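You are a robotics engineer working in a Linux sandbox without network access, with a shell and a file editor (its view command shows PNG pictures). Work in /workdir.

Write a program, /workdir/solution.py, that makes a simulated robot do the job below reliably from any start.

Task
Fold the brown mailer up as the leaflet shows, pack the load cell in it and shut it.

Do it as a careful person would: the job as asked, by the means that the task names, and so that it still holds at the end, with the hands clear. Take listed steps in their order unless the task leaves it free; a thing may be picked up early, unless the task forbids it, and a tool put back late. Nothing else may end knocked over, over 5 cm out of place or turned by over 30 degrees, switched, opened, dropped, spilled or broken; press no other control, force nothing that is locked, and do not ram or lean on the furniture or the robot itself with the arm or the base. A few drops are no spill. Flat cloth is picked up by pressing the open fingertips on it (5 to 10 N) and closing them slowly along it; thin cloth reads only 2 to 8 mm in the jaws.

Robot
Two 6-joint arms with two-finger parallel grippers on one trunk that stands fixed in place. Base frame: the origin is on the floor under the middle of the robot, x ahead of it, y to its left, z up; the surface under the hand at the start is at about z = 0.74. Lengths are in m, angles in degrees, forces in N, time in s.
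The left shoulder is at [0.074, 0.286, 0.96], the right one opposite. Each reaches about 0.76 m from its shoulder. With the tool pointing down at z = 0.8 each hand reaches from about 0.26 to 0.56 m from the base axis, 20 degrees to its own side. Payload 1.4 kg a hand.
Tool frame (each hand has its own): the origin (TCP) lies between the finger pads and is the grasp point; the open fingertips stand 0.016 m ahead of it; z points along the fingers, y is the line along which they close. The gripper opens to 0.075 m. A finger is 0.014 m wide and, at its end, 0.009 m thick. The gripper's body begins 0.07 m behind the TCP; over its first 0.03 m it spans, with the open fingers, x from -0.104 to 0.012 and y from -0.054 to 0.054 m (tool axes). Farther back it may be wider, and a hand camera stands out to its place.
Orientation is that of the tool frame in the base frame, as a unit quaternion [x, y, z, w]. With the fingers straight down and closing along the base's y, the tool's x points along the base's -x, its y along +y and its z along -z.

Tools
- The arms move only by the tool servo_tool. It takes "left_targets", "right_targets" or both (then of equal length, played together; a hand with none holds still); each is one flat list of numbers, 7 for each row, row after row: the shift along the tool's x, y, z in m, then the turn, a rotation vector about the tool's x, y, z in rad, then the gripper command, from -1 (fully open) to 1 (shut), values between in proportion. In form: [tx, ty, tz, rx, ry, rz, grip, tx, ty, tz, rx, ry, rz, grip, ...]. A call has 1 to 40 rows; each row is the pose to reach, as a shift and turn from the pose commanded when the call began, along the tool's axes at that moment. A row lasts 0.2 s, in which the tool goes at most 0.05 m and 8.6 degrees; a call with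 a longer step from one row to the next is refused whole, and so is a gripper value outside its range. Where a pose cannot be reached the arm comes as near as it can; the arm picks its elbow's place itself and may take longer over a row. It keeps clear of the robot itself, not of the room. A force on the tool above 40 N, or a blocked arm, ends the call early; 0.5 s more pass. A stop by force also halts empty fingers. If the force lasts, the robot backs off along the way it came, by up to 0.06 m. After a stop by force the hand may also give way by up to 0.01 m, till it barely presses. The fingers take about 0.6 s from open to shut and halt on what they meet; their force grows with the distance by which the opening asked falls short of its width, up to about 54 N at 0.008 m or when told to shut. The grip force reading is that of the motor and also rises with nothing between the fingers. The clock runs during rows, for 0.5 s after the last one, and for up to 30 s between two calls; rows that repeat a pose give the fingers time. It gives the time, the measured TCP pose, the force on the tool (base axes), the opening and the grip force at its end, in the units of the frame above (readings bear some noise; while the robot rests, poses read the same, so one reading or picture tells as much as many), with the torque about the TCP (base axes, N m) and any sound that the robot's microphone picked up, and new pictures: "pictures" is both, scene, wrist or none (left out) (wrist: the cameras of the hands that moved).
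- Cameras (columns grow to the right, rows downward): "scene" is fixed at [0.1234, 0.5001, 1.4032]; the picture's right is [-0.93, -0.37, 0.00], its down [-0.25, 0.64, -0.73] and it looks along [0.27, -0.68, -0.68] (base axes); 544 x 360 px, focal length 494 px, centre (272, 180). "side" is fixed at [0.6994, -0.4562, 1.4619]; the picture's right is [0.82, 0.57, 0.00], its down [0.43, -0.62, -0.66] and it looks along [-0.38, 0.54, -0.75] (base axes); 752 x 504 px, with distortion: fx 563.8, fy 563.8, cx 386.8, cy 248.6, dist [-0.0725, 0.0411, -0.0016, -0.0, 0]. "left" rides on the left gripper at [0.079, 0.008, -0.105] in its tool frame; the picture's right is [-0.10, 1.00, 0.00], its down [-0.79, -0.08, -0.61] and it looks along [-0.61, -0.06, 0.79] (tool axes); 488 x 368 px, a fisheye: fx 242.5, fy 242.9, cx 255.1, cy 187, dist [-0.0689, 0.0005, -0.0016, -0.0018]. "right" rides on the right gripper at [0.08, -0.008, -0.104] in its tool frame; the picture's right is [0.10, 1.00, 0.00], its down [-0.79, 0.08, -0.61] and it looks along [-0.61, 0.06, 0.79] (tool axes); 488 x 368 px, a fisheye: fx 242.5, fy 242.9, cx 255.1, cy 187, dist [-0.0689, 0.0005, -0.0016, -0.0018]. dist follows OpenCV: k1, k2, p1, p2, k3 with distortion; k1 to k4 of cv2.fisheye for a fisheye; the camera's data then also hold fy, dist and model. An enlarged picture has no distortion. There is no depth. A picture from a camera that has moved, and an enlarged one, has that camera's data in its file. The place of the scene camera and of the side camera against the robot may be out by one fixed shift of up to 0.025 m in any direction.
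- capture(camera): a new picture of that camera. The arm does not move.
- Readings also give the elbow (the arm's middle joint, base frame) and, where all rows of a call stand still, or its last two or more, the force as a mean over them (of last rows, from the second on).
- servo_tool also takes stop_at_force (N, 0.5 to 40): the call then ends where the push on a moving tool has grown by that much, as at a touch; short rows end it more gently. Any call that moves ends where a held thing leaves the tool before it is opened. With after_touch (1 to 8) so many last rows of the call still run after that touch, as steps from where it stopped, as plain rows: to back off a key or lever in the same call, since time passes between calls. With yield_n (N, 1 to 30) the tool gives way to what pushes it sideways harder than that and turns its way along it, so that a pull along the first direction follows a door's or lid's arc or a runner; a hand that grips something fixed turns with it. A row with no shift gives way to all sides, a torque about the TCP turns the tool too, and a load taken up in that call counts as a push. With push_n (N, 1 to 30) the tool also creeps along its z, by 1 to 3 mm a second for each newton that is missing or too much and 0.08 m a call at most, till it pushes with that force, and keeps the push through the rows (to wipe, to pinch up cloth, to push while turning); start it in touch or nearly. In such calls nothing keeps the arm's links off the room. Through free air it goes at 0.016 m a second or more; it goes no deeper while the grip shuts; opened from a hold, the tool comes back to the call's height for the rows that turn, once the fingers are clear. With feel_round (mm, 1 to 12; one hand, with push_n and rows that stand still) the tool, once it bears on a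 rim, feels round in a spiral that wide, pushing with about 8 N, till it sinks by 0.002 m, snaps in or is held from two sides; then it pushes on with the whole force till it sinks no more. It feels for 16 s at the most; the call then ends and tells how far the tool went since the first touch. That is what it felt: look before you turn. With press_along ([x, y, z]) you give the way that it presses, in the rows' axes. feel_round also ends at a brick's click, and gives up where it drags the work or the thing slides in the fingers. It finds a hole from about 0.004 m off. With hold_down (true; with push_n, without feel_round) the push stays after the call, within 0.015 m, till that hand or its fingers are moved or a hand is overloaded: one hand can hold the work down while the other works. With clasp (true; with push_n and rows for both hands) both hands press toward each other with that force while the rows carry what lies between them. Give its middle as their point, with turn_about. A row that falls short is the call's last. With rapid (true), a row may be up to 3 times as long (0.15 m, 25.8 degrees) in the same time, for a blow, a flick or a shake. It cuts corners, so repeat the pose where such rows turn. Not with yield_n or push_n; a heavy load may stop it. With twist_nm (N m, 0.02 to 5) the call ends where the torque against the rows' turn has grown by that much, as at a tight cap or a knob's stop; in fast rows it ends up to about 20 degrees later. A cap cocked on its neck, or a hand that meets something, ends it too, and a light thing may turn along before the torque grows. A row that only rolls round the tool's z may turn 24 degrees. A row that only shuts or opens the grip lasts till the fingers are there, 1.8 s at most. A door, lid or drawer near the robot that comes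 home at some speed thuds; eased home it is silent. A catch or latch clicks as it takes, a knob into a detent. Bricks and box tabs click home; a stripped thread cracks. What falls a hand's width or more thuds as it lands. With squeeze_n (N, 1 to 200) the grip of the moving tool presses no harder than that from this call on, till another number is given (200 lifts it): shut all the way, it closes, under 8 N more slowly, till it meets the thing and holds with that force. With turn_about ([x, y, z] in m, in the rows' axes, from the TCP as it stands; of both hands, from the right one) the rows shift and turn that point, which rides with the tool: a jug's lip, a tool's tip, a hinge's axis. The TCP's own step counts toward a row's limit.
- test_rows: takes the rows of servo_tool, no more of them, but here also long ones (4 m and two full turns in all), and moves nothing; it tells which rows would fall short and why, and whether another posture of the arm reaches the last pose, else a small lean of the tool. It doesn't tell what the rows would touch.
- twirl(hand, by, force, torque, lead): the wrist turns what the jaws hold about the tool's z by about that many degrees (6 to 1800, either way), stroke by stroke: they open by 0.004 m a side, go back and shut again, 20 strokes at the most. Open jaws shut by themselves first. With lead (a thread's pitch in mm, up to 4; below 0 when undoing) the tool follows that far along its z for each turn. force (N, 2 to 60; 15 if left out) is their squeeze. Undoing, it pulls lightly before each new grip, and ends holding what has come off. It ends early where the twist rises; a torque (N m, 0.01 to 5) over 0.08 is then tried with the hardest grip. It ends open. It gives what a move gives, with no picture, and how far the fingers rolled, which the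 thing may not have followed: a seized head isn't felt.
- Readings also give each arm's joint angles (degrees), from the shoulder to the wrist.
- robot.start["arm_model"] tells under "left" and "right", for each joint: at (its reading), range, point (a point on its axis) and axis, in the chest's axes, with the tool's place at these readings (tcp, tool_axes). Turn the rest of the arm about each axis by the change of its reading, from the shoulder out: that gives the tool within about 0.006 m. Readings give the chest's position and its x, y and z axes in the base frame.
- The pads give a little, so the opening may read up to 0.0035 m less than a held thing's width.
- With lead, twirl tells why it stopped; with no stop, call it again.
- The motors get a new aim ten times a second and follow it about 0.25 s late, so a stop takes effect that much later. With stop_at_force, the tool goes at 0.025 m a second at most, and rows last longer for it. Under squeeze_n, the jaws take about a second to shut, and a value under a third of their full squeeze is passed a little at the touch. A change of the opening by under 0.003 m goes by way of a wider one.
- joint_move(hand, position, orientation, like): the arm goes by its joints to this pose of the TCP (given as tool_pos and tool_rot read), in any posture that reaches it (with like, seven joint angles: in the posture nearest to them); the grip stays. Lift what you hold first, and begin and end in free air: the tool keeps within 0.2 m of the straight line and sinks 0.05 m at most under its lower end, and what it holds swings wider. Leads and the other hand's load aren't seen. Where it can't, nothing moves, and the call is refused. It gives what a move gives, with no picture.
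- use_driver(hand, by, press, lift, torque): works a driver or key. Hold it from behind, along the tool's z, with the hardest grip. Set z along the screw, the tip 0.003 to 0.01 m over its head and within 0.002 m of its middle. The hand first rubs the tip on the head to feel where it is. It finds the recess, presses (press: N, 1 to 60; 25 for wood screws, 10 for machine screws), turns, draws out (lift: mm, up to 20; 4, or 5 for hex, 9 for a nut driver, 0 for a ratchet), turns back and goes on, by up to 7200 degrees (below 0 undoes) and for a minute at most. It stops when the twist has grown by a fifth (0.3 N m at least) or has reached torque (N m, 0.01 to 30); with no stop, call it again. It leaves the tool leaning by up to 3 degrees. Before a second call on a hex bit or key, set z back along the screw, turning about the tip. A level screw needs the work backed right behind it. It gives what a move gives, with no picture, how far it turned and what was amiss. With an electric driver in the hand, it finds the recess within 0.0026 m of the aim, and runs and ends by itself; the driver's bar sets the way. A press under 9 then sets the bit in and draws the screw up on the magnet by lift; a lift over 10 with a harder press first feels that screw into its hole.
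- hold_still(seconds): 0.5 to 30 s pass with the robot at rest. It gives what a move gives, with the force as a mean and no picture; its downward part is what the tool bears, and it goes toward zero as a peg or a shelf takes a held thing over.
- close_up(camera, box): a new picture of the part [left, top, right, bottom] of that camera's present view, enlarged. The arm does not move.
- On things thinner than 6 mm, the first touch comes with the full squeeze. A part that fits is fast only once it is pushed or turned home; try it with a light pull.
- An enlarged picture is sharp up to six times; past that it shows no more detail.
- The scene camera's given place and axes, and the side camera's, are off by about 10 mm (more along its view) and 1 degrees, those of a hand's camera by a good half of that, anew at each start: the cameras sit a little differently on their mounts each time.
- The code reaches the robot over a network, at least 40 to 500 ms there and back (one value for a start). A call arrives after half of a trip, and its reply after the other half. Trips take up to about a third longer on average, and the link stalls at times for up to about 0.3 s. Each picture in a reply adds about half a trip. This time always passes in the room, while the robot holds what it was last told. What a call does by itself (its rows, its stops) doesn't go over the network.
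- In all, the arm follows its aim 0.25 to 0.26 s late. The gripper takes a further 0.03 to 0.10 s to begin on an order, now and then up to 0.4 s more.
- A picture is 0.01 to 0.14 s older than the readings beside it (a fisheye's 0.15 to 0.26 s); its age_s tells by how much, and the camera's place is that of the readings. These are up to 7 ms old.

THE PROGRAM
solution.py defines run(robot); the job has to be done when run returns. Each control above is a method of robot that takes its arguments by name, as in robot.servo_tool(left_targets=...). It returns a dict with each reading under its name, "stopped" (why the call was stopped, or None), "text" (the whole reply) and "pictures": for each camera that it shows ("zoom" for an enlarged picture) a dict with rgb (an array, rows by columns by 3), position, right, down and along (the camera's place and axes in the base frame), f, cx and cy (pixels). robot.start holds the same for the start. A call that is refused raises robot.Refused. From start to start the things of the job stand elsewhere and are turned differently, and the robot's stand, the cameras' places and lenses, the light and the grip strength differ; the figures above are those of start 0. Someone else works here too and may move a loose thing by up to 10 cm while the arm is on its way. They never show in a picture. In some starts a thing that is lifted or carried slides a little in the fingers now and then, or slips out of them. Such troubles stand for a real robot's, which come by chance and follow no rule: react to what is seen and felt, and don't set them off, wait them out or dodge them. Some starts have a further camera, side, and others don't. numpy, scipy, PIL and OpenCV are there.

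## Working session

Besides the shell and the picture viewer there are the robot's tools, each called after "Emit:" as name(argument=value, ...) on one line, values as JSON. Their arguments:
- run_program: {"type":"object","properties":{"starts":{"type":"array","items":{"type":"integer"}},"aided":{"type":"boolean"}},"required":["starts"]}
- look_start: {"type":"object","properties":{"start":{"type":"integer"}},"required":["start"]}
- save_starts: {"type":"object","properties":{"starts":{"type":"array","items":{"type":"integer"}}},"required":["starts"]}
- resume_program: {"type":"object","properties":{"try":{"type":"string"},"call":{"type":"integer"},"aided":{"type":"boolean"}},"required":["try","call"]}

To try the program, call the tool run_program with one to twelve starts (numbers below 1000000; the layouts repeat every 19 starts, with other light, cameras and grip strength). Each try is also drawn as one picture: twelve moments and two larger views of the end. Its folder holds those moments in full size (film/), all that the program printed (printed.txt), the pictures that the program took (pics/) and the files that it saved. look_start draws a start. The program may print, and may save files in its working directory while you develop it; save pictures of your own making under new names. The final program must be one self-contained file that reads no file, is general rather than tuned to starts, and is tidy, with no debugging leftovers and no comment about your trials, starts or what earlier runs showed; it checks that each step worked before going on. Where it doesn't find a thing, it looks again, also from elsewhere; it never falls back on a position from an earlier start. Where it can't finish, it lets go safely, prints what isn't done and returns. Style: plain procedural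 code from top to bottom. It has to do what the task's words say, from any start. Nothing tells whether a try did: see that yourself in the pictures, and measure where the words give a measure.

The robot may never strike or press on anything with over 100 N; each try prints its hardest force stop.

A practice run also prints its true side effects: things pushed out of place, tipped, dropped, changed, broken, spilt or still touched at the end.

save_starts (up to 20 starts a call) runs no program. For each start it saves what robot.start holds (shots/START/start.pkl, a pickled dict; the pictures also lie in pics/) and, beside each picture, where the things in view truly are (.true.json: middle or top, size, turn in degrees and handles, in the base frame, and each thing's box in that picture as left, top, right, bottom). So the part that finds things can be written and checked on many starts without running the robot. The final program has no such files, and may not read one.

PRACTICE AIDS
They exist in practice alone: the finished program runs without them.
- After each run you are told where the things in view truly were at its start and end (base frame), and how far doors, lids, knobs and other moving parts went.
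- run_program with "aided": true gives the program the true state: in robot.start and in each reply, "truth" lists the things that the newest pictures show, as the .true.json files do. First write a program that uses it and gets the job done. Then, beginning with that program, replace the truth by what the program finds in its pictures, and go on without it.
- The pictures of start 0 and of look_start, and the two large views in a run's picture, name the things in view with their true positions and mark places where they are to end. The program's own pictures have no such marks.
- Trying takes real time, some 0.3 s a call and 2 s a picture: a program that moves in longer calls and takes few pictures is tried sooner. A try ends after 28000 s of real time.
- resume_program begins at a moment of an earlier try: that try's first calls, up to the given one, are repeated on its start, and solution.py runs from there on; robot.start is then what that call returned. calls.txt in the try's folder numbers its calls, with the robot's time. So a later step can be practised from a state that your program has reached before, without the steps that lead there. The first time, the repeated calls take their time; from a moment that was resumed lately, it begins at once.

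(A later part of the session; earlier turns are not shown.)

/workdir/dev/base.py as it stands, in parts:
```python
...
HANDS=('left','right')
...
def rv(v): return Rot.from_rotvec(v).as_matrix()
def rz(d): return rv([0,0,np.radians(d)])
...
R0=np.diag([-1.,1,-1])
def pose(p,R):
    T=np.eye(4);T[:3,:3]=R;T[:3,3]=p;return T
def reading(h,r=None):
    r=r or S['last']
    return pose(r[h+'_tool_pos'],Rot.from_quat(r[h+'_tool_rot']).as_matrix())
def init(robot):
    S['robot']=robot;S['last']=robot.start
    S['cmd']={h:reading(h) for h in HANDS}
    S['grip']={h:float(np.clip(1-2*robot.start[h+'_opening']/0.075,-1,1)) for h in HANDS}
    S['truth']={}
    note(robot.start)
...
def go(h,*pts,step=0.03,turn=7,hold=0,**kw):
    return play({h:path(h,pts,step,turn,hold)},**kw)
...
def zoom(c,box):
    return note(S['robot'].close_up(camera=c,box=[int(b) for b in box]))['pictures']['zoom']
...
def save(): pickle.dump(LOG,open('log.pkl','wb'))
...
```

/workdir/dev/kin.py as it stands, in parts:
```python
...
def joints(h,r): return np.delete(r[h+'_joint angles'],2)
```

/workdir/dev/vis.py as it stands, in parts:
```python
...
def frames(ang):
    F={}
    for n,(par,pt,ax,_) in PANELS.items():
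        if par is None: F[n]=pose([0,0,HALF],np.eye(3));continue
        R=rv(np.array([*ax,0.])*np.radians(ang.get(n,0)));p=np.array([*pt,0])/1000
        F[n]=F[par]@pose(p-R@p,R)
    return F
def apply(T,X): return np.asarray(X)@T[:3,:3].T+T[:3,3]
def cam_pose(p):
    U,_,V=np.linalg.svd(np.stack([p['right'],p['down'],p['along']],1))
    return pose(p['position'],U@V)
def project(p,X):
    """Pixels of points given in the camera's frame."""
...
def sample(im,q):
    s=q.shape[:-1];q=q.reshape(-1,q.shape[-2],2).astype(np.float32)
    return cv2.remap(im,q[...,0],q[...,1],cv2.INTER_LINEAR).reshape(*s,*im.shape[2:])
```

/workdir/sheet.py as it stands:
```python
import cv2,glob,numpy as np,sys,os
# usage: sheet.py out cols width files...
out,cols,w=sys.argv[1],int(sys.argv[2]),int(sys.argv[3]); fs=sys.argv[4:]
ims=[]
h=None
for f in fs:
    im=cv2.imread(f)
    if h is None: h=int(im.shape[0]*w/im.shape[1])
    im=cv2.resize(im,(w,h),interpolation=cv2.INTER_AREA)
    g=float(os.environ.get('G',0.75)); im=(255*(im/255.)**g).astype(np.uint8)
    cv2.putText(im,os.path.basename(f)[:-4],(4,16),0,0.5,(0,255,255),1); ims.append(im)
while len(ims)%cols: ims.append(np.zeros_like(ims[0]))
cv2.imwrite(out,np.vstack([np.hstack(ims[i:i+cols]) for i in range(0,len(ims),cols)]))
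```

View /workdir/pics/a.png

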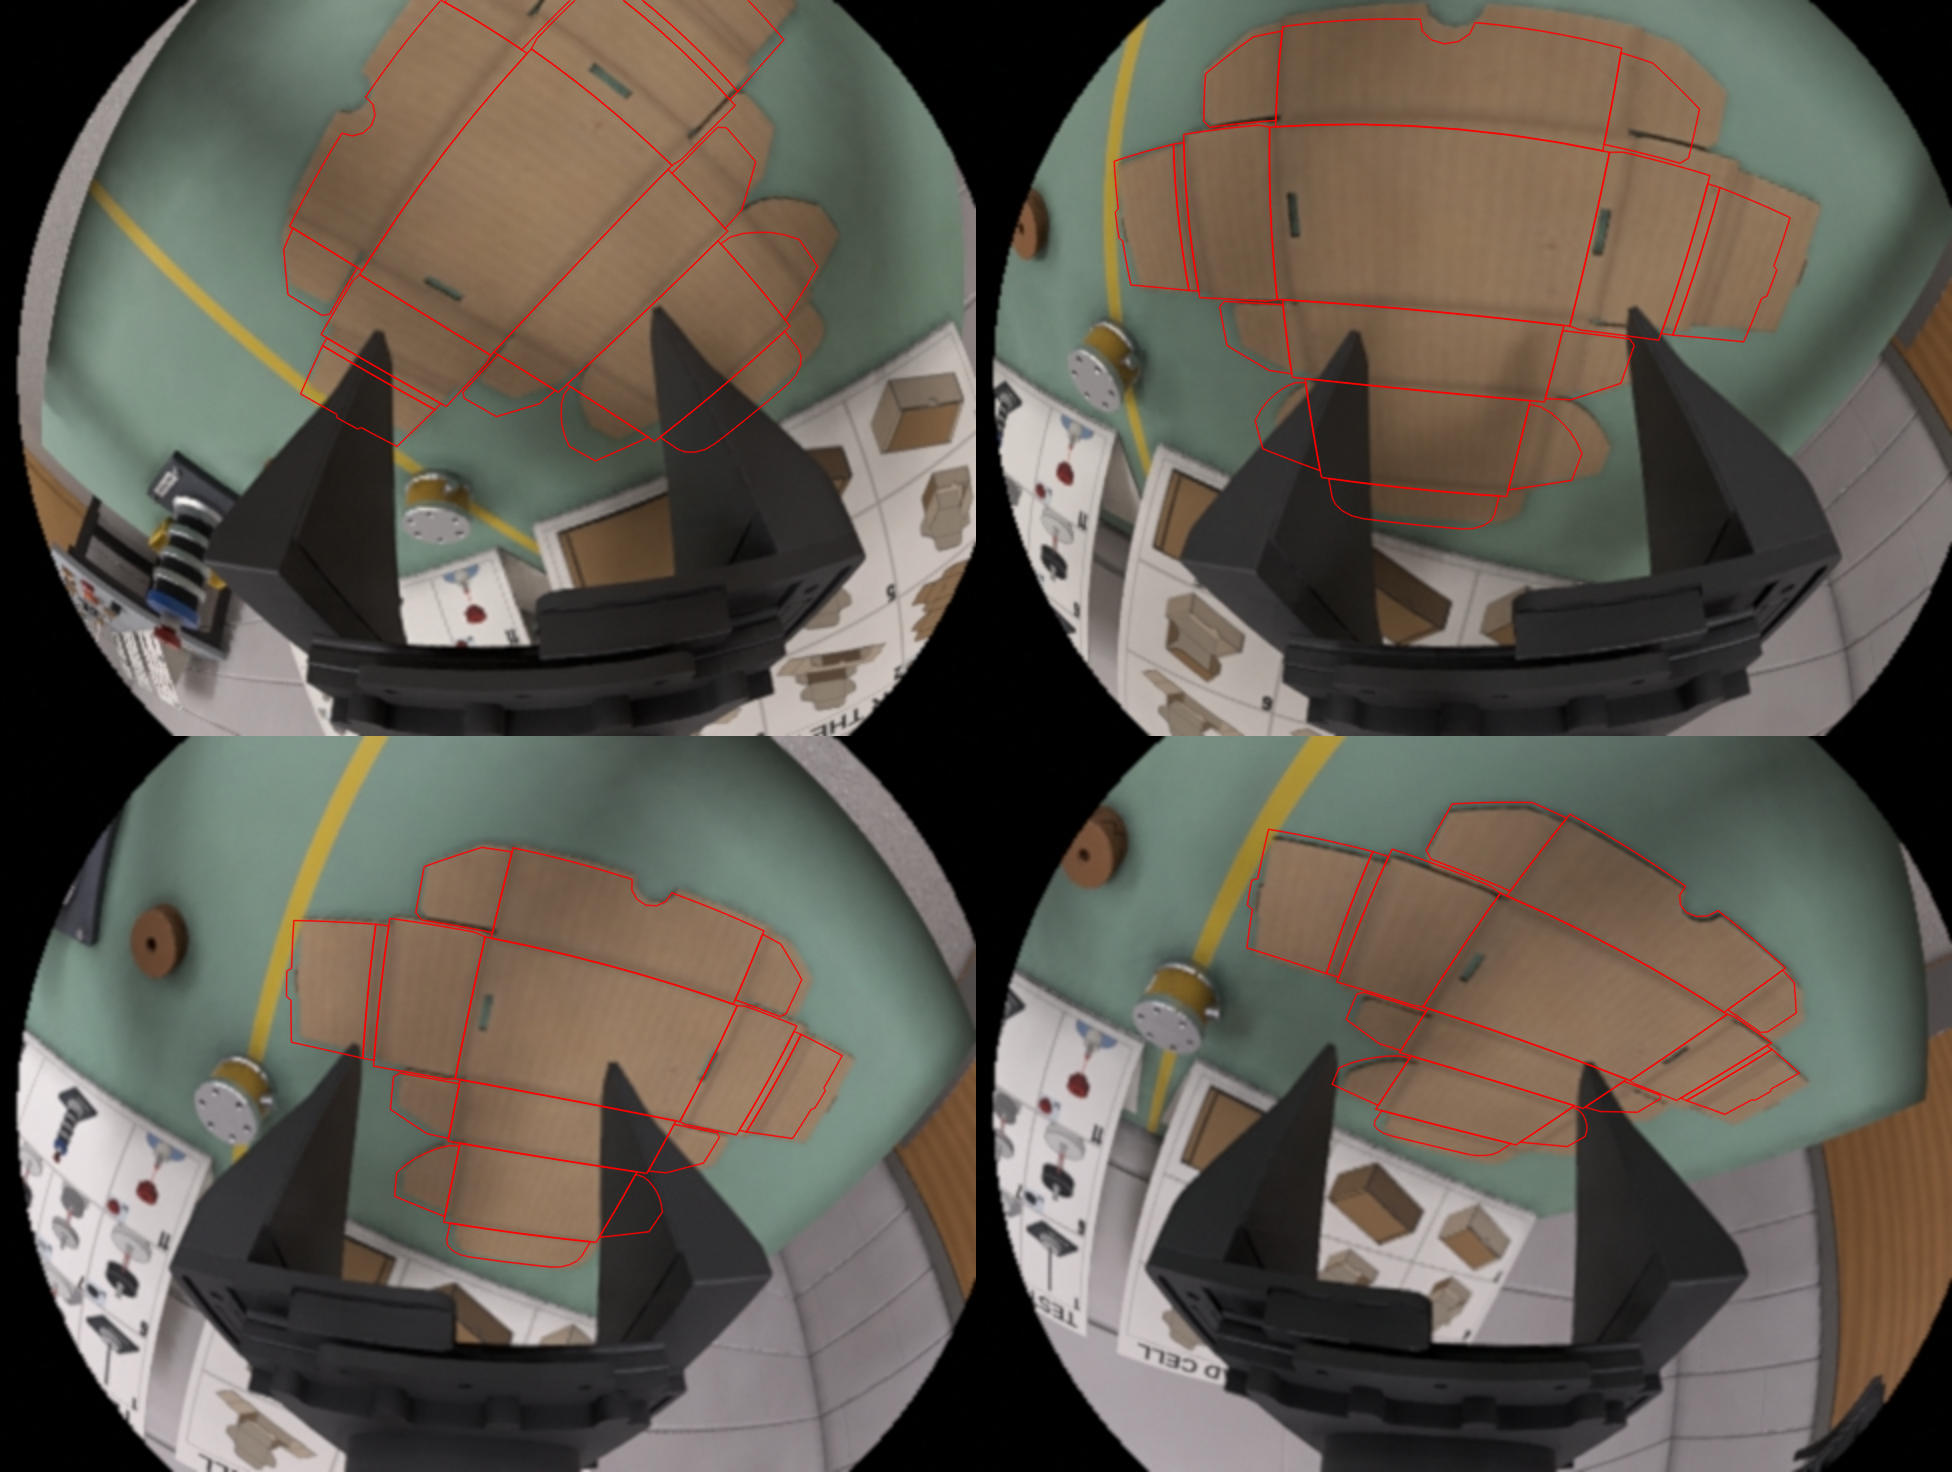

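```bash
cd /workdir/dev; cat > fit.py <<'E'

NAMES=list(PANELS)
def rim_points():
    pts,dirs,own=[],[],[]
    for i,n in enumerate(NAMES):
        o=np.array(PANELS[n][3],float)
        if np.sum(o[:,0]*np.roll(o[:,1],-1)-o[:,1]*np.roll(o[:,0],-1))<0: o=o[::-1]
        for a,b in zip(o,np.roll(o,-1,0)):
            L=np.linalg.norm(b-a);k=max(1,int(L/4))
            for u in (np.arange(k)+.5)/k:
                pts.append([*(a+u*(b-a))/1000,0]);dirs.append([*(b-a)/L,0]);own.append(i)
    return np.array(pts),np.array(dirs),np.array(own)
RIM,ALONG,OWNER=rim_points()
OUT=np.cross(ALONG,[0,0,1])
MASKS=np.zeros((len(NAMES),800,800),np.uint8)
for _i,_n in enumerate(NAMES): cv2.fillPoly(MASKS[_i],[np.round((np.array(PANELS[_n][3])+[200,150])*2*8).astype(np.int32)],1,shift=3)
def stack(ang):
    F=frames(ang);return np.array([F[n] for n in NAMES])
def hits(F,eye,X):
    """For rays from eye through X: the ray parameter (1 at X) at which each panel is met, inf if it is not."""
    Fi=np.linalg.inv(F);e=Fi[:,:3,:3]@eye+Fi[:,:3,3]
    d=np.einsum('pij,nj->pni',Fi[:,:3,:3],X-eye)
    best=np.full(d.shape[:2],np.inf)
    for z in (-HALF,HALF):
        t=(z-e[:,2:3])/np.where(np.abs(d[...,2])<1e-9,1e-9,d[...,2])
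        uv=np.clip(np.round(((e[:,None,:2]+t[...,None]*d[...,:2])*1000+[200,150])*2),0,799).astype(int)
        inside=MASKS[np.arange(len(F))[:,None],uv[...,1],uv[...,0]]>0
        best=np.minimum(best,np.where(inside&(t>0),t,np.inf))
    return best
def features(p):
    im=cv2.GaussianBlur(p['rgb'].astype(np.float32),(0,0),0.7)
    r,g,b=im[...,0],im[...,1],im[...,2]
    warm=np.log((r+4)/(g+4))
    card=(warm>0.15)&(warm<0.45)&(g>b+3)&(r>40)
    k=np.exp(-np.median(warm[card])) if card.sum()>50 else 0.78
    return np.dstack([g-k*r,warm,np.log(im.mean(-1)+5)])
def silhouette(p,Tcm,F):
    eye=np.linalg.inv(Tcm)[:3,3];R=F[OWNER,:3,:3]
    rot=lambda V:np.einsum('nij,nj->ni',R,V)
    X=rot(RIM)+F[OWNER,:3,3];t=rot(ALONG);up=R[:,:,2];o=rot(OUT)
    w=np.cross(t,X-eye);w/=np.linalg.norm(w,axis=1)[:,None]
    w*=np.sign((w*o).sum(1))[:,None]
    side=np.sign((w*up).sum(1))
    X=X+up*(side*HALF)[:,None]
    free=~np.isfinite(hits(F,eye,X+w*0.002)).any(0)&~np.isfinite(hits(F,eye,X+w*0.005)).any(0)
    q=project(p,apply(Tcm,X));tq=project(p,apply(Tcm,X+t*0.001))-q
    n=np.stack([tq[:,1],-tq[:,0]],1);n/=np.linalg.norm(n,axis=1)[:,None]+1e-9
    n*=np.sign((n*(project(p,apply(Tcm,X+w*0.001))-q)).sum(1))[:,None]
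    H,W=p['rgb'].shape[:2]
    ok=free&(q[:,0]>4)&(q[:,0]<W-5)&(q[:,1]>4)&(q[:,1]<H-5)&(apply(Tcm,X)[:,2]>0.01)
    local=RIM+np.outer(side*HALF,[0,0,1])
    return np.nonzero(ok)[0],local[ok],q[ok],n[ok]
def find_edges(feat,q,n,reach):
    s=np.arange(-reach-3,reach+3.01,0.5)
    P=sample(feat,q[:,None]+s[None,:,None]*n[:,None])
    g=P[...,0];d=g[:,8:-4]-g[:,4:-8];s=s[6:-6]
    ok=(P[:,:-12,1]>0.10)&(P[:,12:,1]<0.08)&(g[:,12:]>8)
    sc=np.where(ok,d,0)*np.exp(-0.5*(s/reach)**2)
    j=np.clip(sc.argmax(1),1,len(s)-2);i=np.arange(len(q))
    a,b,c=d[i,j-1],d[i,j],d[i,j+1]
    off=s[j]+0.25*np.clip((c-a)/np.maximum(2*b-a-c,1e-6),-2,2)
    return off,sc[i,j]>3
def twist(v): return pose(v[:3],rv(v[3:6]))
def fit_view(p,Tcm,ang={},reaches=(22,16,10,6,4,3,3)):
    feat=features(p);F=stack(ang)
    for reach in reaches:
        idx,local,q,n=silhouette(p,Tcm,F)
        off,ok=find_edges(feat,q,n,reach)
        X=(np.einsum('nij,nj->ni',F[OWNER[idx],:3,:3],local)+F[OWNER[idx],:3,3])[ok];q,n,off=q[ok],n[ok],off[ok]
        J=np.stack([((project(p,apply(Tcm@twist(np.eye(6)[k]*1e-5),X))-q)*n).sum(1)/1e-5 for k in range(6)],1)
        v=np.zeros(6)
        for _ in range(5):
            w=1/(1+((off-J@v)/(reach*0.2))**2)
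            v=np.linalg.solve((J.T*w)@J+np.diag([1e4]*3+[1e2]*3),(J.T*w)@off)
        Tcm=Tcm@twist(v)
    return Tcm,ok.sum(),len(ok),np.median(np.abs(off-J@v)),(idx[ok],off-J@v)
def draw(p,Tcm,ang={},k=2):
    im=cv2.resize((255*(p['rgb'][...,::-1]/255.)**.75).astype(np.uint8),None,fx=k,fy=k,interpolation=cv2.INTER_CUBIC);F=stack(ang)
    X=np.einsum('nij,nj->ni',F[OWNER,:3,:3],RIM)+F[OWNER,:3,3]
    vis=hits(F,np.linalg.inv(Tcm)[:3,3],X).min(0)>0.95
    for u in (project(p,apply(Tcm,X[vis]))+.5)*k*16: cv2.circle(im,tuple(np.clip(u,-1e6,1e6).astype(int).tolist()),20,(0,0,255),-1,cv2.LINE_AA,4)
    return im
E
cat > a2.py <<'E'
for f in 'base kin vis fit'.split(): exec(open(f+'.py').read())
import time
L=pickle.load(open('../runs/006_start10/log.pkl','rb'))
M=pose([.4,.043,.74],rz(-73))
ims=[];last=None;D=[];RES=[]
for r,c in L[1:]:
    if 'left_tool_pos' in r:last=r
    for h in HANDS:
        if h in r['pictures']:
            p=r['pictures'][h];t0=time.time()
            T,n,N,e,rs=fit_view(p,np.linalg.inv(cam_pose(p))@M);RES.append(rs)
            C=M@np.linalg.inv(T);G=reading(h,last)
            Tt=C@np.linalg.inv(cam_pose(p))@G
            print(h,joints(h,last),n,N,'%.2f'%e,'cam',np.round((C[:3,3]-p['position'])*1000,1),'tcp',np.round((Tt[:3,3]-G[:3,3])*1000,1),np.round(np.degrees(Rot.from_matrix(Tt[:3,:3]@G[:3,:3].T).as_rotvec()),1),'%.2fs'%(time.time()-t0))
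            ims.append(draw(p,T));D.append((h,joints(h,last),G,cam_pose(p),C,last))
pickle.dump(D,open('cal10.pkl','wb'))
cv2.imwrite('../pics/a.png',np.vstack([np.hstack([ims[2],ims[7]]),np.hstack([ims[15],ims[21]])])[::1])
idx=np.concatenate([r[0] for r in RES]);e=np.concatenate([r[1] for r in RES])
key={}
for i,x in zip(idx,e): key.setdefault((NAMES[OWNER[i]],tuple(np.round(OUT[i,:2],1).tolist())),[]).append(x)
print([(k,len(v),round(float(np.median(v)),2)) for k,v in key.items() if abs(np.median(v))>0.4 and len(v)>20])
E
python3 a2.py
```

```text
left [36.1 49.5 42.7 87.5 90.   6.6] 227 250 0.12 cam [  0.8  -6.1 -14.7] tcp [  4.  -11.2 -10.2] [-1.2 -3.  -2.5] 0.30s
left [36.3 48.9 61.3 69.2 90.1  6.7] 206 246 0.17 cam [  1.4  -7.5 -13.4] tcp [  4.2 -12.6  -9. ] [-1.2 -2.9 -2.6] 0.28s
left [36.4 53.5 69.5 56.6 90.1  6.8] 181 248 0.14 cam [  1.3  -6.6 -13.7] tcp [  4.1 -11.5  -9.5] [-1.1 -2.8 -2.5] 0.28s
left [28.3 54.5 56.7 68.6 90.2 -1.5] 199 244 0.19 cam [  1.3  -7.5 -13.1] tcp [  4.2 -11.9  -9.2] [-0.7 -2.9 -2.7] 0.29s
left [34.9 75.4 17.2 88.4 90.   4.8] 77 238 1.13 cam [-70.   42.9 -61.2] tcp [-33.9  26.5 -13. ] [-15.7 -22.9   4. ] 0.27s
left [31.9 31.4 99.6 50.4 90.   2. ] 136 297 0.14 cam [-12.    1.6 -20.4] tcp [-13.7   0.5 -21. ] [ 0.9 -0.2 -2.6] 0.29s
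left [ 38.8  41.1  80.8  57.6  90.  -50.7] 203 243 0.18 cam [ -3.1 -12.1  -9.6] tcp [ -1.7 -13.9  -8.3] [-1.1 -2.6 -2.4] 0.29s
left [28.8 40.9 82.1 57.4 90.  58.5] 251 292 0.16 cam [ -1.7   0.  -12.5] tcp [ 5.4 -5.  -8.8] [-0.7 -3.1 -2.8] 0.29s
left [ 33.1  24.5 109.2  21.8  85.3 -10.5] 223 236 0.16 cam [  4.4 -10.6  -5.5] tcp [  4.8 -13.5  -0.6] [-0.1 -3.4 -2.1] 0.29s
left [ 41.7  24.1 111.6  17.9 108.4  -3.5] 207 231 0.17 cam [ 4.6 -8.7 -4.7] tcp [  5.  -12.5   0.2] [-0.2 -2.7 -2.1] 0.28s
left [ 28.3  50.7  66.   68.9  71.1 -17.6] 200 252 0.21 cam [ -0.8 -11.6 -14.2] tcp [  1.3 -14.7 -10.7] [-1.1 -3.7 -2.6] 0.28s
left [ 30.2  29.6 100.2  37.3  68.7 -56.8] 187 213 0.20 cam [ -2.6 -13.1  -4.1] tcp [ -2.2 -13.8  -2.9] [-0.8 -4.  -1.9] 0.29s
left [33.7 44.  70.8 64.6 89.7  3.3] 216 258 0.15 cam [  1.6  -6.6 -14. ] tcp [  4.5 -11.2  -9.8] [-1.  -2.9 -2.5] 0.28s
right [39.1 46.3 46.1 86.6 90.  14.8] 273 301 0.16 cam [-3.6 11.5 -1.2] tcp [-0.2  5.5 -1.1] [-2.5 -1.5 -1.1] 0.29s
right [39.2 46.3 64.4 68.8 90.  14.8] 259 300 0.16 cam [-3.6 10.6 -0.7] tcp [-0.5  4.6 -0.7] [-2.6 -1.4 -1. ] 0.27s
right [39.1 50.4 72.9 56.1 90.  14.9] 227 295 0.16 cam [-3.6 10.8  0.1] tcp [-0.5  4.5  0.1] [-2.7 -1.4 -1. ] 0.27s
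right [30.7 49.  65.7 65.6 90.1  6.5] 262 303 0.16 cam [-4.7 12.5  0.2] tcp [-2.2  6.5 -0.2] [-2.7 -1.1 -0.9] 0.27s
right [37.8 72.1 18.9 84.4 90.  13.4] 250 282 0.14 cam [-9.6  6.  -9.5] tcp [-10.5  -3.2 -13.9] [-4.4  1.  -1.2] 0.28s
right [37.5 29.3 97.7 52.1 90.  13.1] 220 295 0.13 cam [-1.  13.9  1.5] tcp [3.2 9.1 2.7] [-2.  -2.  -0.9] 0.28s
right [ 43.   41.   78.5  59.7  90.  -40.9] 228 303 0.18 cam [-8.8  2.2  4.8] tcp [-4.9 -2.1  1.7] [-2.3 -1.1 -1.3] 0.29s
right [33.4 37.6 85.2 57.2 89.9 68.4] 206 251 0.12 cam [ 4.6 11.6 -5.8] tcp [ 6.4  4.6 -1.6] [-3.4 -1.3 -0.8] 0.28s
right [ 3.900e+01  2.270e+01  1.095e+02  2.280e+01  9.020e+01 -1.000e-01] 269 294 0.16 cam [-6.3  7.   0.2] tcp [-3.1  1.8 -1.7] [-2.1 -0.6 -2. ] 0.29s
right [ 47.6  24.9 107.2  25.1 113.4   7.8] 258 292 0.14 cam [-4.3  7.4 -2.9] tcp [-1.6  2.8 -1.8] [-1.7 -1.4 -1.5] 0.30s
right [32.1 46.2 71.6 64.4 70.4 -7.7] 195 300 0.14 cam [-5.3  9.2  4.5] tcp [-3.   3.7  0.9] [-2.9 -0.7 -0.9] 0.27s
right [ 35.8  26.1 103.5  33.2  71.6 -45.4] 253 286 0.13 cam [-9.4 -1.3  3.5] tcp [-6.3 -4.4 -1.8] [-2.7  0.1 -1.6] 0.28s
right [37.8 42.5 71.2 65.7 89.8 12.9] 253 298 0.15 cam [-4.2 12.  -0.3] tcp [-1.3  6.4 -0.4] [-2.6 -1.3 -0.8] 0.28s
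[(('front', (1.0, 0.0)), 23, 0.46), (('wingR', (0.7, -0.8)), 44, 0.63), (('wingR', (0.7, -0.7)), 46, 0.51), (('wingL', (-0.7, -0.7)), 33, 0.55), (('wingL', (-0.7, -0.8)), 33, 0.66)]
```

```bash
cd /workdir/dev; cat > a3.py <<'E'
for f in 'base kin vis fit'.split(): exec(open(f+'.py').read())
from scipy.optimize import least_squares
np.set_printoptions(suppress=True,linewidth=200,precision=2)
D=pickle.load(open('cal10.pkl','rb'))
D=[d for i,d in enumerate(D) if i not in(4,5,13,17)]
def res(P,mode,ret=False):
    out=[]
    W=pose([.4,.043,0],np.eye(3))@pose([P[0],P[1],0],rv([0,0,P[2]]))@pose([-.4,-.043,0],np.eye(3))
    for h,q,G,Cr,C,r in D:
        p=P[3:21] if h=='left' else P[21:39]
        q,_=ik(h,G);X=np.linalg.inv(G)@Cr
        a=np.radians(np.cumsum(q[1:4]))
        g4=np.sin(a[2])*.1;g3=g4+(0.245*np.sin(a[1])-.06*np.cos(a[1]))*1.5;g2=g3+.264*np.sin(a[0])*2.5
        dq=p[:6]+mode*np.array([0,p[12]*g2,p[13]*g3,p[14]*g4,0,0])
        Cp=fk(h,q+np.degrees(dq))@X@twist(p[6:12])
        E=W@C
        out+=[*(Cp[:3,3]-E[:3,3])*1000,*np.degrees(Rot.from_matrix(Cp[:3,:3]@E[:3,:3].T).as_rotvec())*3]
    if ret: return np.reshape(out,(-1,6))/[1,1,1,3,3,3]
    pr=np.array([.001,.001,.01]+2*([.04]*6+[.006]*3+[.01]*3+[.05]*6))
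    return np.r_[out,0.5*P/pr]
for mode in(0,1):
    s=least_squares(res,np.zeros(39),args=(mode,));P=s.x
    print(P[:3]*[1000,1000,57.3])
    for p in(P[3:21],P[21:]): print(np.degrees(p[:6]),p[6:9]*1000,np.degrees(p[9:12]),np.degrees(p[12:15]))
    e=res(P,mode,True);print(e.std(0))
print(e)
E
python3 a3.py
```

```text
[ 2.75 -5.74 -1.03]
[ 1.59 -0.87  1.15 -3.28  0.88 -1.93] [-1.92 -0.89 11.1 ] [ 0.03 -0.14  0.07] [ 0. -0.  0.]
[-0.13  0.95 -0.83  1.07  3.03  1.82] [ 7.78  1.15 -2.22] [-0.57  0.12  0.12] [0. 0. 0.]
[0.78 1.09 0.64 0.2  0.19 0.14]
[ 2.02 -4.7  -0.94]
[ 1.51 -2.25  1.63 -3.18  0.86 -1.92] [-2.14 -1.9  11.83] [-0.03 -0.13  0.08] [ 1.33 -0.68  4.86]
[ 0.05  0.92 -3.9   1.23  2.97  1.91] [ 7.58  0.36 -1.42] [-0.56  0.05  0.07] [-0.02  7.83  7.52]
[0.73 0.99 0.42 0.17 0.16 0.14]
[[ 0.75 -1.14  0.96  0.16  0.12 -0.13]
 [-0.06  0.41 -0.34  0.16  0.05  0.01]
 [-0.14 -0.46  0.12  0.08 -0.01 -0.05]
 [ 0.78  0.44 -0.46  0.06 -0.03  0.09]
 [-0.17  0.73  0.09 -0.05 -0.2  -0.19]
 [ 0.54 -0.33 -0.13 -0.01 -0.    0.23]
 [-0.77  0.17 -0.68 -0.26 -0.08 -0.02]
 [ 0.16  0.85 -0.31 -0.2  -0.12  0.12]
 [-0.3   0.92  0.62 -0.    0.27  0.07]
 [ 0.72 -1.58  0.11  0.04  0.19 -0.33]
 [-0.47 -0.2   0.31  0.05 -0.09 -0.09]
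 [-0.91  0.38 -0.01 -0.06 -0.1   0.11]
 [-0.59  0.46 -0.76  0.15 -0.21  0.1 ]
 [ 0.74 -0.98  0.   -0.11 -0.01  0.02]
 [-1.3  -2.86 -0.73 -0.51  0.49 -0.09]
 [ 0.16  0.32  0.26  0.02 -0.04  0.36]
 [ 2.   -0.14  0.14  0.17 -0.05 -0.1 ]
 [-0.37  1.11  0.42  0.13  0.11  0.04]
 [-0.98  1.42  0.31  0.24 -0.15  0.02]
 [ 0.3  -0.44  0.31 -0.12  0.1  -0.03]
 [ 0.42  0.83 -0.12  0.24  0.18 -0.  ]
 [ 0.01 -1.07  0.05 -0.1  -0.08 -0.11]]
```

```bash
cd /workdir/dev; cat > e2.py <<'E'
def run(robot):
    init(robot)
    go('left',pose([0.30,0.33,1.0],R0))
    for yaw in (15,-75):
      for g in (-1,1):
        go('right',(pose([0.33,-0.17,0.85],rz(yaw)@R0),g),hold=3)
        p=robot.start['pictures']['side'];q=project(p,apply(np.linalg.inv(cam_pose(p)),np.array([0.34,-0.17,0.885])))
        zoom('side',[q[0]-95,q[1]-70,q[0]+95,q[1]+70])
        q=project(p,apply(np.linalg.inv(cam_pose(p)),np.array([0.33,-0.17,0.85])))
        zoom('side',[q[0]-60,q[1]-35,q[0]+60,q[1]+35])
        if yaw==15: zoom('right',[160,130,340,220])
    save()
E
cat base.py kin.py vis.py e2.py > ../solution.py; python3 -c "
import pickle;p=pickle.load(open('../shots/9/start.pkl','rb'))['pictures']['side'];print({k:v for k,v in p.items() if k!='rgb'})"
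```

```text
{'position': array([ 0.1705, -0.7076,  1.1738]), 'right': array([ 0.9847, -0.1743,  0.    ]), 'down': array([-0.0641, -0.3621, -0.9299]), 'along': array([ 0.1621,  0.9157, -0.3678]), 'f': 633.9, 'cx': 386.8, 'cy': 248.6, 'fy': 633.9, 'dist': array([-0.0725,  0.0411, -0.0016, -0.    ,  0.    ]), 'model': 'radial', 'age_s': 0.042}
```

Emit:
run_program(starts=[9], aided=true)

```text
start 9: the program ran to its end; ended at 16 s after 15 calls; force stops 0; side effects: none; picture: runs/007_start9/film.png
truly, at the start (base frame, m): brown mailer middle [0.247, 0.026, 0.741], turned -53.0 degrees; load cell middle [0.415, -0.17, 0.758], turned 161.0 degrees; brown mailer inside top [0.25, 0.028, 0.743], turned -53.0 degrees; brown mailer back wall middle [0.302, 0.067, 0.741], turned to -0.0 degrees (shut 90.0, open 0.0); brown mailer lid middle [0.356, 0.107, 0.741], turned to -0.0 degrees (shut 90.0, open 0.0); brown mailer right inner wall middle [0.338, -0.097, 0.741], turned to -0.0 degrees (shut 90.0, open 0.0); brown mailer left lid wing middle [0.309, 0.171, 0.741], turned to 0.0 degrees (shut 90.0, open 0.0); brown mailer left back ear middle [0.248, 0.137, 0.741], turned to 0.0 degrees (shut 90.0, open 0.0); brown mailer right lid wing middle [0.403, 0.044, 0.741], turned to 0.0 degrees (shut 90.0, open 0.0); brown mailer right back ear middle [0.353, -0.005, 0.741], turned to 0.0 degrees (shut 90.0, open 0.0); brown mailer right wall top middle [0.322, -0.075, 0.741], turned to -0.0 degrees (shut 90.0, open 0.0); brown mailer tuck flap middle [0.406, 0.145, 0.741], turned to -0.0 degrees (shut 90.0, open 0.0); brown mailer right outer wall middle [0.306, -0.053, 0.741], turned to -0.0 degrees (shut 90.0, open 0.0); brown mailer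 left outer wall middle [0.188, 0.105, 0.741], turned to -0.0 degrees (shut 90.0, open 0.0); brown mailer right front ear middle [0.246, -0.085, 0.741], turned to -0.0 degrees (shut 90.0, open 0.0); brown mailer left wall top middle [0.172, 0.127, 0.741], turned to -0.0 degrees (shut 90.0, open 0.0)
truly, at the end (base frame, m): brown mailer middle [0.247, 0.026, 0.741], turned -53.0 degrees; load cell middle [0.415, -0.17, 0.758], turned 161.0 degrees; brown mailer inside top [0.25, 0.028, 0.743], turned -53.0 degrees; brown mailer right inner wall middle [0.338, -0.097, 0.741], turned to -0.0 degrees (shut 90.0, open 0.0); brown mailer right wall top middle [0.322, -0.075, 0.741], turned to -0.0 degrees (shut 90.0, open 0.0); brown mailer right outer wall middle [0.306, -0.053, 0.741], turned to -0.0 degrees (shut 90.0, open 0.0); brown mailer right front ear middle [0.246, -0.085, 0.741], turned to -0.0 degrees (shut 90.0, open 0.0); brown mailer right back ear middle [0.353, -0.005, 0.741], turned to 0.0 degrees (shut 90.0, open 0.0); cracked rubber middle [0.415, -0.337, 0.748], turned -90.0 degrees; brown mailer front wall middle [0.192, -0.015, 0.741], turned to 0.0 degrees (shut 90.0, open 0.0); brown mailer right lid wing middle [0.403, 0.044, 0.741], turned to 0.0 degrees (shut 90.0, open 0.0); brown mailer back wall middle [0.302, 0.067, 0.741], turned to -0.0 degrees (shut 90.0, open 0.0); brown mailer lid middle [0.356, 0.107, 0.741], turned to -0.0 degrees (shut 90.0, open 0.0); brown mailer left lid wing middle [0.309, 0.171, 0.741], turned to 0.0 degrees (shut 90.0, open 0.0); rubber middle [0.385, -0.477, 0.855], turned -90.0 degrees; neck disc middle [0.385, -0.477, 0.842], turned -90.0 degrees
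truly, parts that move: brown mailer back wall turns from 90 (shut) to 0 (open) degrees: -0 at the start, -0 to -0 on the way, -0 at the end; brown mailer lid turns from 90 (shut) to 0 (open) degrees: -0 at the start, -0 to -0 on the way, -0 at the end; brown mailer right inner wall turns from 90 (shut) to 0 (open) degrees: -0 at the start, -0 to -0 on the way, -0 at the end; brown mailer left lid wing turns from 90 (shut) to 0 (open) degrees: 0 at the start, 0 to 0 on the way, 0 at the end; brown mailer left back ear turns from 90 (shut) to 0 (open) degrees: 0 at the start, 0 to 0 on the way, 0 at the end; brown mailer right lid wing turns from 90 (shut) to 0 (open) degrees: 0 at the start, 0 to 0 on the way, 0 at the end; brown mailer right back ear turns from 90 (shut) to 0 (open) degrees: 0 at the start, 0 to 0 on the way, 0 at the end; brown mailer right wall top turns from 90 (shut) to 0 (open) degrees: -0 at the start, -0 to -0 on the way, -0 at the end
```

```bash
cd /workdir; G=0.6 python3 sheet.py pics/a.png 3 544 $(ls runs/007_start9/pics/*zoom.png | sed -n '1,3p;6,7p;9,10p;4,4p;8,8p'); cat $(ls runs/007_start9/pics/*zoom.json | sed -n '1,3p')
```

```text
{"position": [0.1705, -0.7076, 1.1738], "right": [0.9847, -0.1743, 0.0], "down": [-0.0641, -0.3621, -0.9299], "along": [0.1621, 0.9157, -0.3678], "f": 2259.1, "cx": 112.5, "cy": 27.1, "age_s": 0.025}{"position": [0.1705, -0.7076, 1.1738], "right": [0.9847, -0.1743, 0.0], "down": [-0.0641, -0.3621, -0.9299], "along": [0.1621, 0.9157, -0.3678], "f": 3947.0, "cx": -13.8, "cy": -339.0, "age_s": 0.023}{"position": [0.2557, -0.1962, 0.9543], "right": [-0.3417, 0.9398, -0.0007], "down": [0.7396, 0.2694, 0.6168], "along": [0.5798, 0.2102, -0.7872], "f": 604.6, "cx": 259.5, "cy": 277.4, "age_s": 0.21}
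```

View /workdir/pics/a.png

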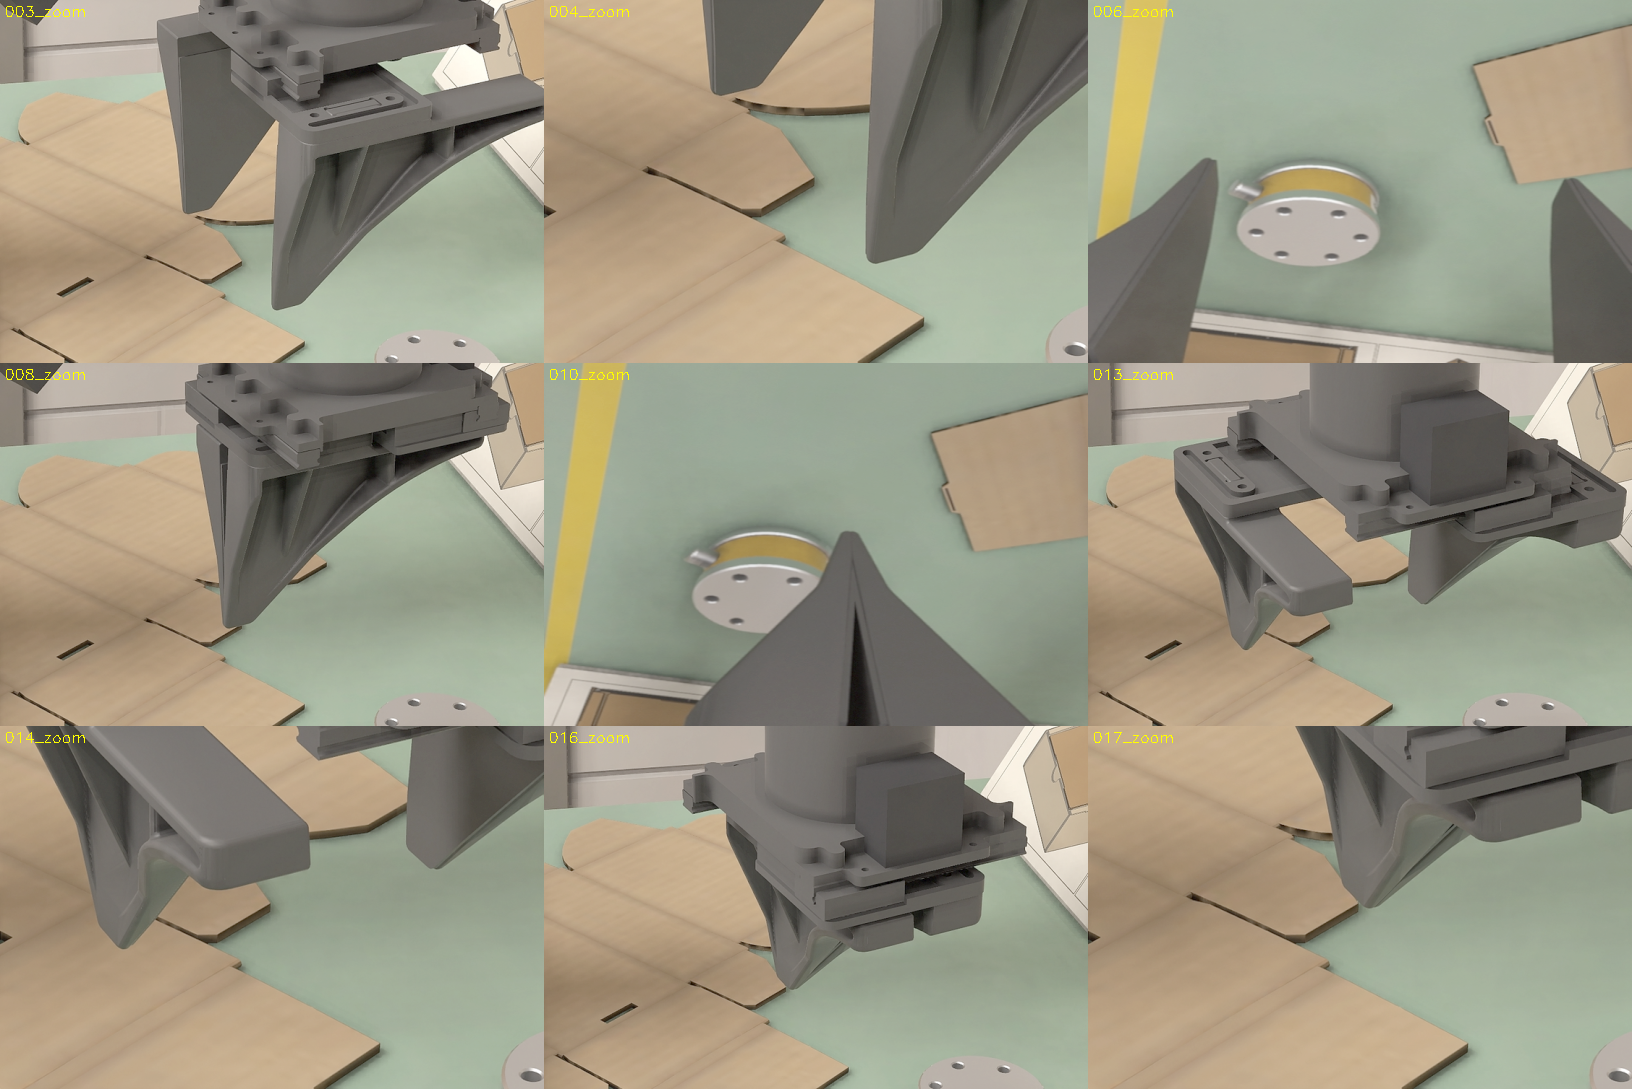

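```bash
cd /workdir/dev; cat > a4.py <<'E'
for f in 'base kin vis fit'.split(): exec(open(f+'.py').read())
from scipy.optimize import least_squares
np.set_printoptions(suppress=True,linewidth=200,precision=2)
def find_tip(gray,guess,lean):
    K=4;x0,y0=np.round(guess).astype(int)-[30,30]
    w=cv2.resize(gray[y0:y0+75,x0:x0+60],None,fx=K,fy=K,interpolation=cv2.INTER_CUBIC)
    dark=np.percentile(w[-10*K:],15);light=np.percentile(w[:25*K],40)
    n,lab,st,_=cv2.connectedComponentsWithStats((w<dark+0.5*(light-dark)).astype(np.uint8))
    k=1+np.argmax(st[1:,4]);v,u=np.nonzero(lab==k)
    s=v-lean*u;top=s<s.min()+1.5*K
    return np.array([u[top].mean()+.5,v[top].min()+.5])/K-.5+[x0,y0]
ims=[];R={h:[] for h in HANDS}
for s in range(19):
    r=pickle.load(open(f'../shots/{s}/start.pkl','rb'))
    for h in HANDS:
        p=r['pictures'][h];X=np.linalg.inv(cam_pose(p))@reading(h,r)
        g=p['rgb'].astype(np.float32).mean(-1)
        qs=[]
        for sg in(-1,1):
            q=project(p,apply(X,np.array([.005,sg*.038,.016])));t=find_tip(g,q,0);qs.append(t)
            x,y=np.round(q).astype(int)-30;w=cv2.resize(p['rgb'][y:y+60,x:x+60,::-1],None,fx=2,fy=2);cv2.circle(w,tuple(((t-[x,y]+.5)*2).astype(int).tolist()),2,(0,0,255),-1);ims.append(w)
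        f=least_squares(lambda v:(project(p,apply(X,np.array([v-[0,.0385,0],v+[0,.0385,0]])))-qs).ravel(),[0,0,.016])
        R[h].append(f.x*1000)
        if h=='left':print(s,p['f'],f.x*1000,f.fun,np.linalg.inv(X)[:3,3]*1000,r[h+'_opening'])
for h in HANDS: print(np.median(R[h],0),np.std(R[h],0))
ims+=[0*ims[0]]*4
cv2.imwrite('../pics/a.png',np.vstack([np.hstack(ims[i:i+16]) for i in range(0,80,16)]))
E
python3 a4.py
```

```text
0 242.5 [ 8.86  4.55 14.37] [-0.14 -1.34  0.07  1.33] [  78.7     7.98 -104.97] 0.0755
1 242.5 [ 9.03 -0.87 16.49] [ 0.    0.01 -0.   -0.01] [  79.68    8.11 -104.8 ] 0.0747
2 242.5 [29.58  8.29  3.04] [ 0.46  3.31 -0.08 -3.31] [  79.39    8.89 -104.66] 0.0749
3 242.5 [-4.51 -1.95 25.25] [ 0.    0.01 -0.   -0.01] [  76.48    7.97 -102.08] 0.075
4 242.5 [ 7.8  -6.81 15.49] [-0.12 -1.03  0.06  0.99] [  79.89    7.73 -104.62] 0.0748
5 242.5 [-1.86 -4.58 21.74] [-0.01 -0.12  0.01  0.11] [  78.93    8.38 -104.56] 0.0749
6 242.5 [-6.12  4.93 13.49] [ 0.01  0.12 -0.01 -0.12] [  78.33    8.42 -104.7 ] 0.0749
7 242.5 [9.44 2.78 6.65] [ 0.06  0.58 -0.03 -0.57] [  79.3     6.93 -104.66] 0.0749
8 242.5 [11.56  0.22  3.83] [ 0.03  0.27 -0.02 -0.26] [  79.29    6.9  -104.96] 0.0751
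9 242.5 [13.1  -0.42  8.57] [-0.01 -0.08  0.    0.08] [  79.51    7.34 -104.59] 0.075
10 242.5 [13.91  2.99  5.21] [-0.03 -0.31  0.02  0.3 ] [  79.8     7.64 -104.64] 0.075
11 242.5 [ 4.42 -3.89 10.26] [-0.06 -0.62  0.04  0.6 ] [  79.44    7.3  -104.97] 0.0751
12 242.5 [ 7.53 -1.35  9.89] [-0.02 -0.19  0.01  0.19] [  78.43    7.96 -105.05] 0.0753
13 242.5 [ 3.95 -1.84 13.02] [-0.03 -0.35  0.02  0.34] [  79.91    8.46 -104.73] 0.0752
14 242.5 [-16.84 -13.49  63.72] [-1.08 -9.56  0.63  9.23] [  78.57    8.2  -104.85] 0.0749
15 242.5 [  3.78 -10.73  21.27] [ 0.01  0.11 -0.01 -0.1 ] [  78.67    8.27 -104.68] 0.0749
16 242.5 [-4.83 -1.78 32.71] [ 0.02  0.16 -0.01 -0.15] [ 72.6    6.91 -97.48] 0.075
17 242.5 [8.31 5.87 5.97] [ 0.05  0.45 -0.03 -0.44] [  78.28    7.98 -104.77] 0.0748
18 242.5 [ 4.74 -2.29 13.16] [-0.11 -1.05  0.06  1.02] [  78.91    8.05 -104.44] 0.0751
[ 7.53 -1.35 13.16] [ 9.47  5.34 13.52]
[10.41 -2.99 17.1 ] [12.45  4.51 17.71]
```

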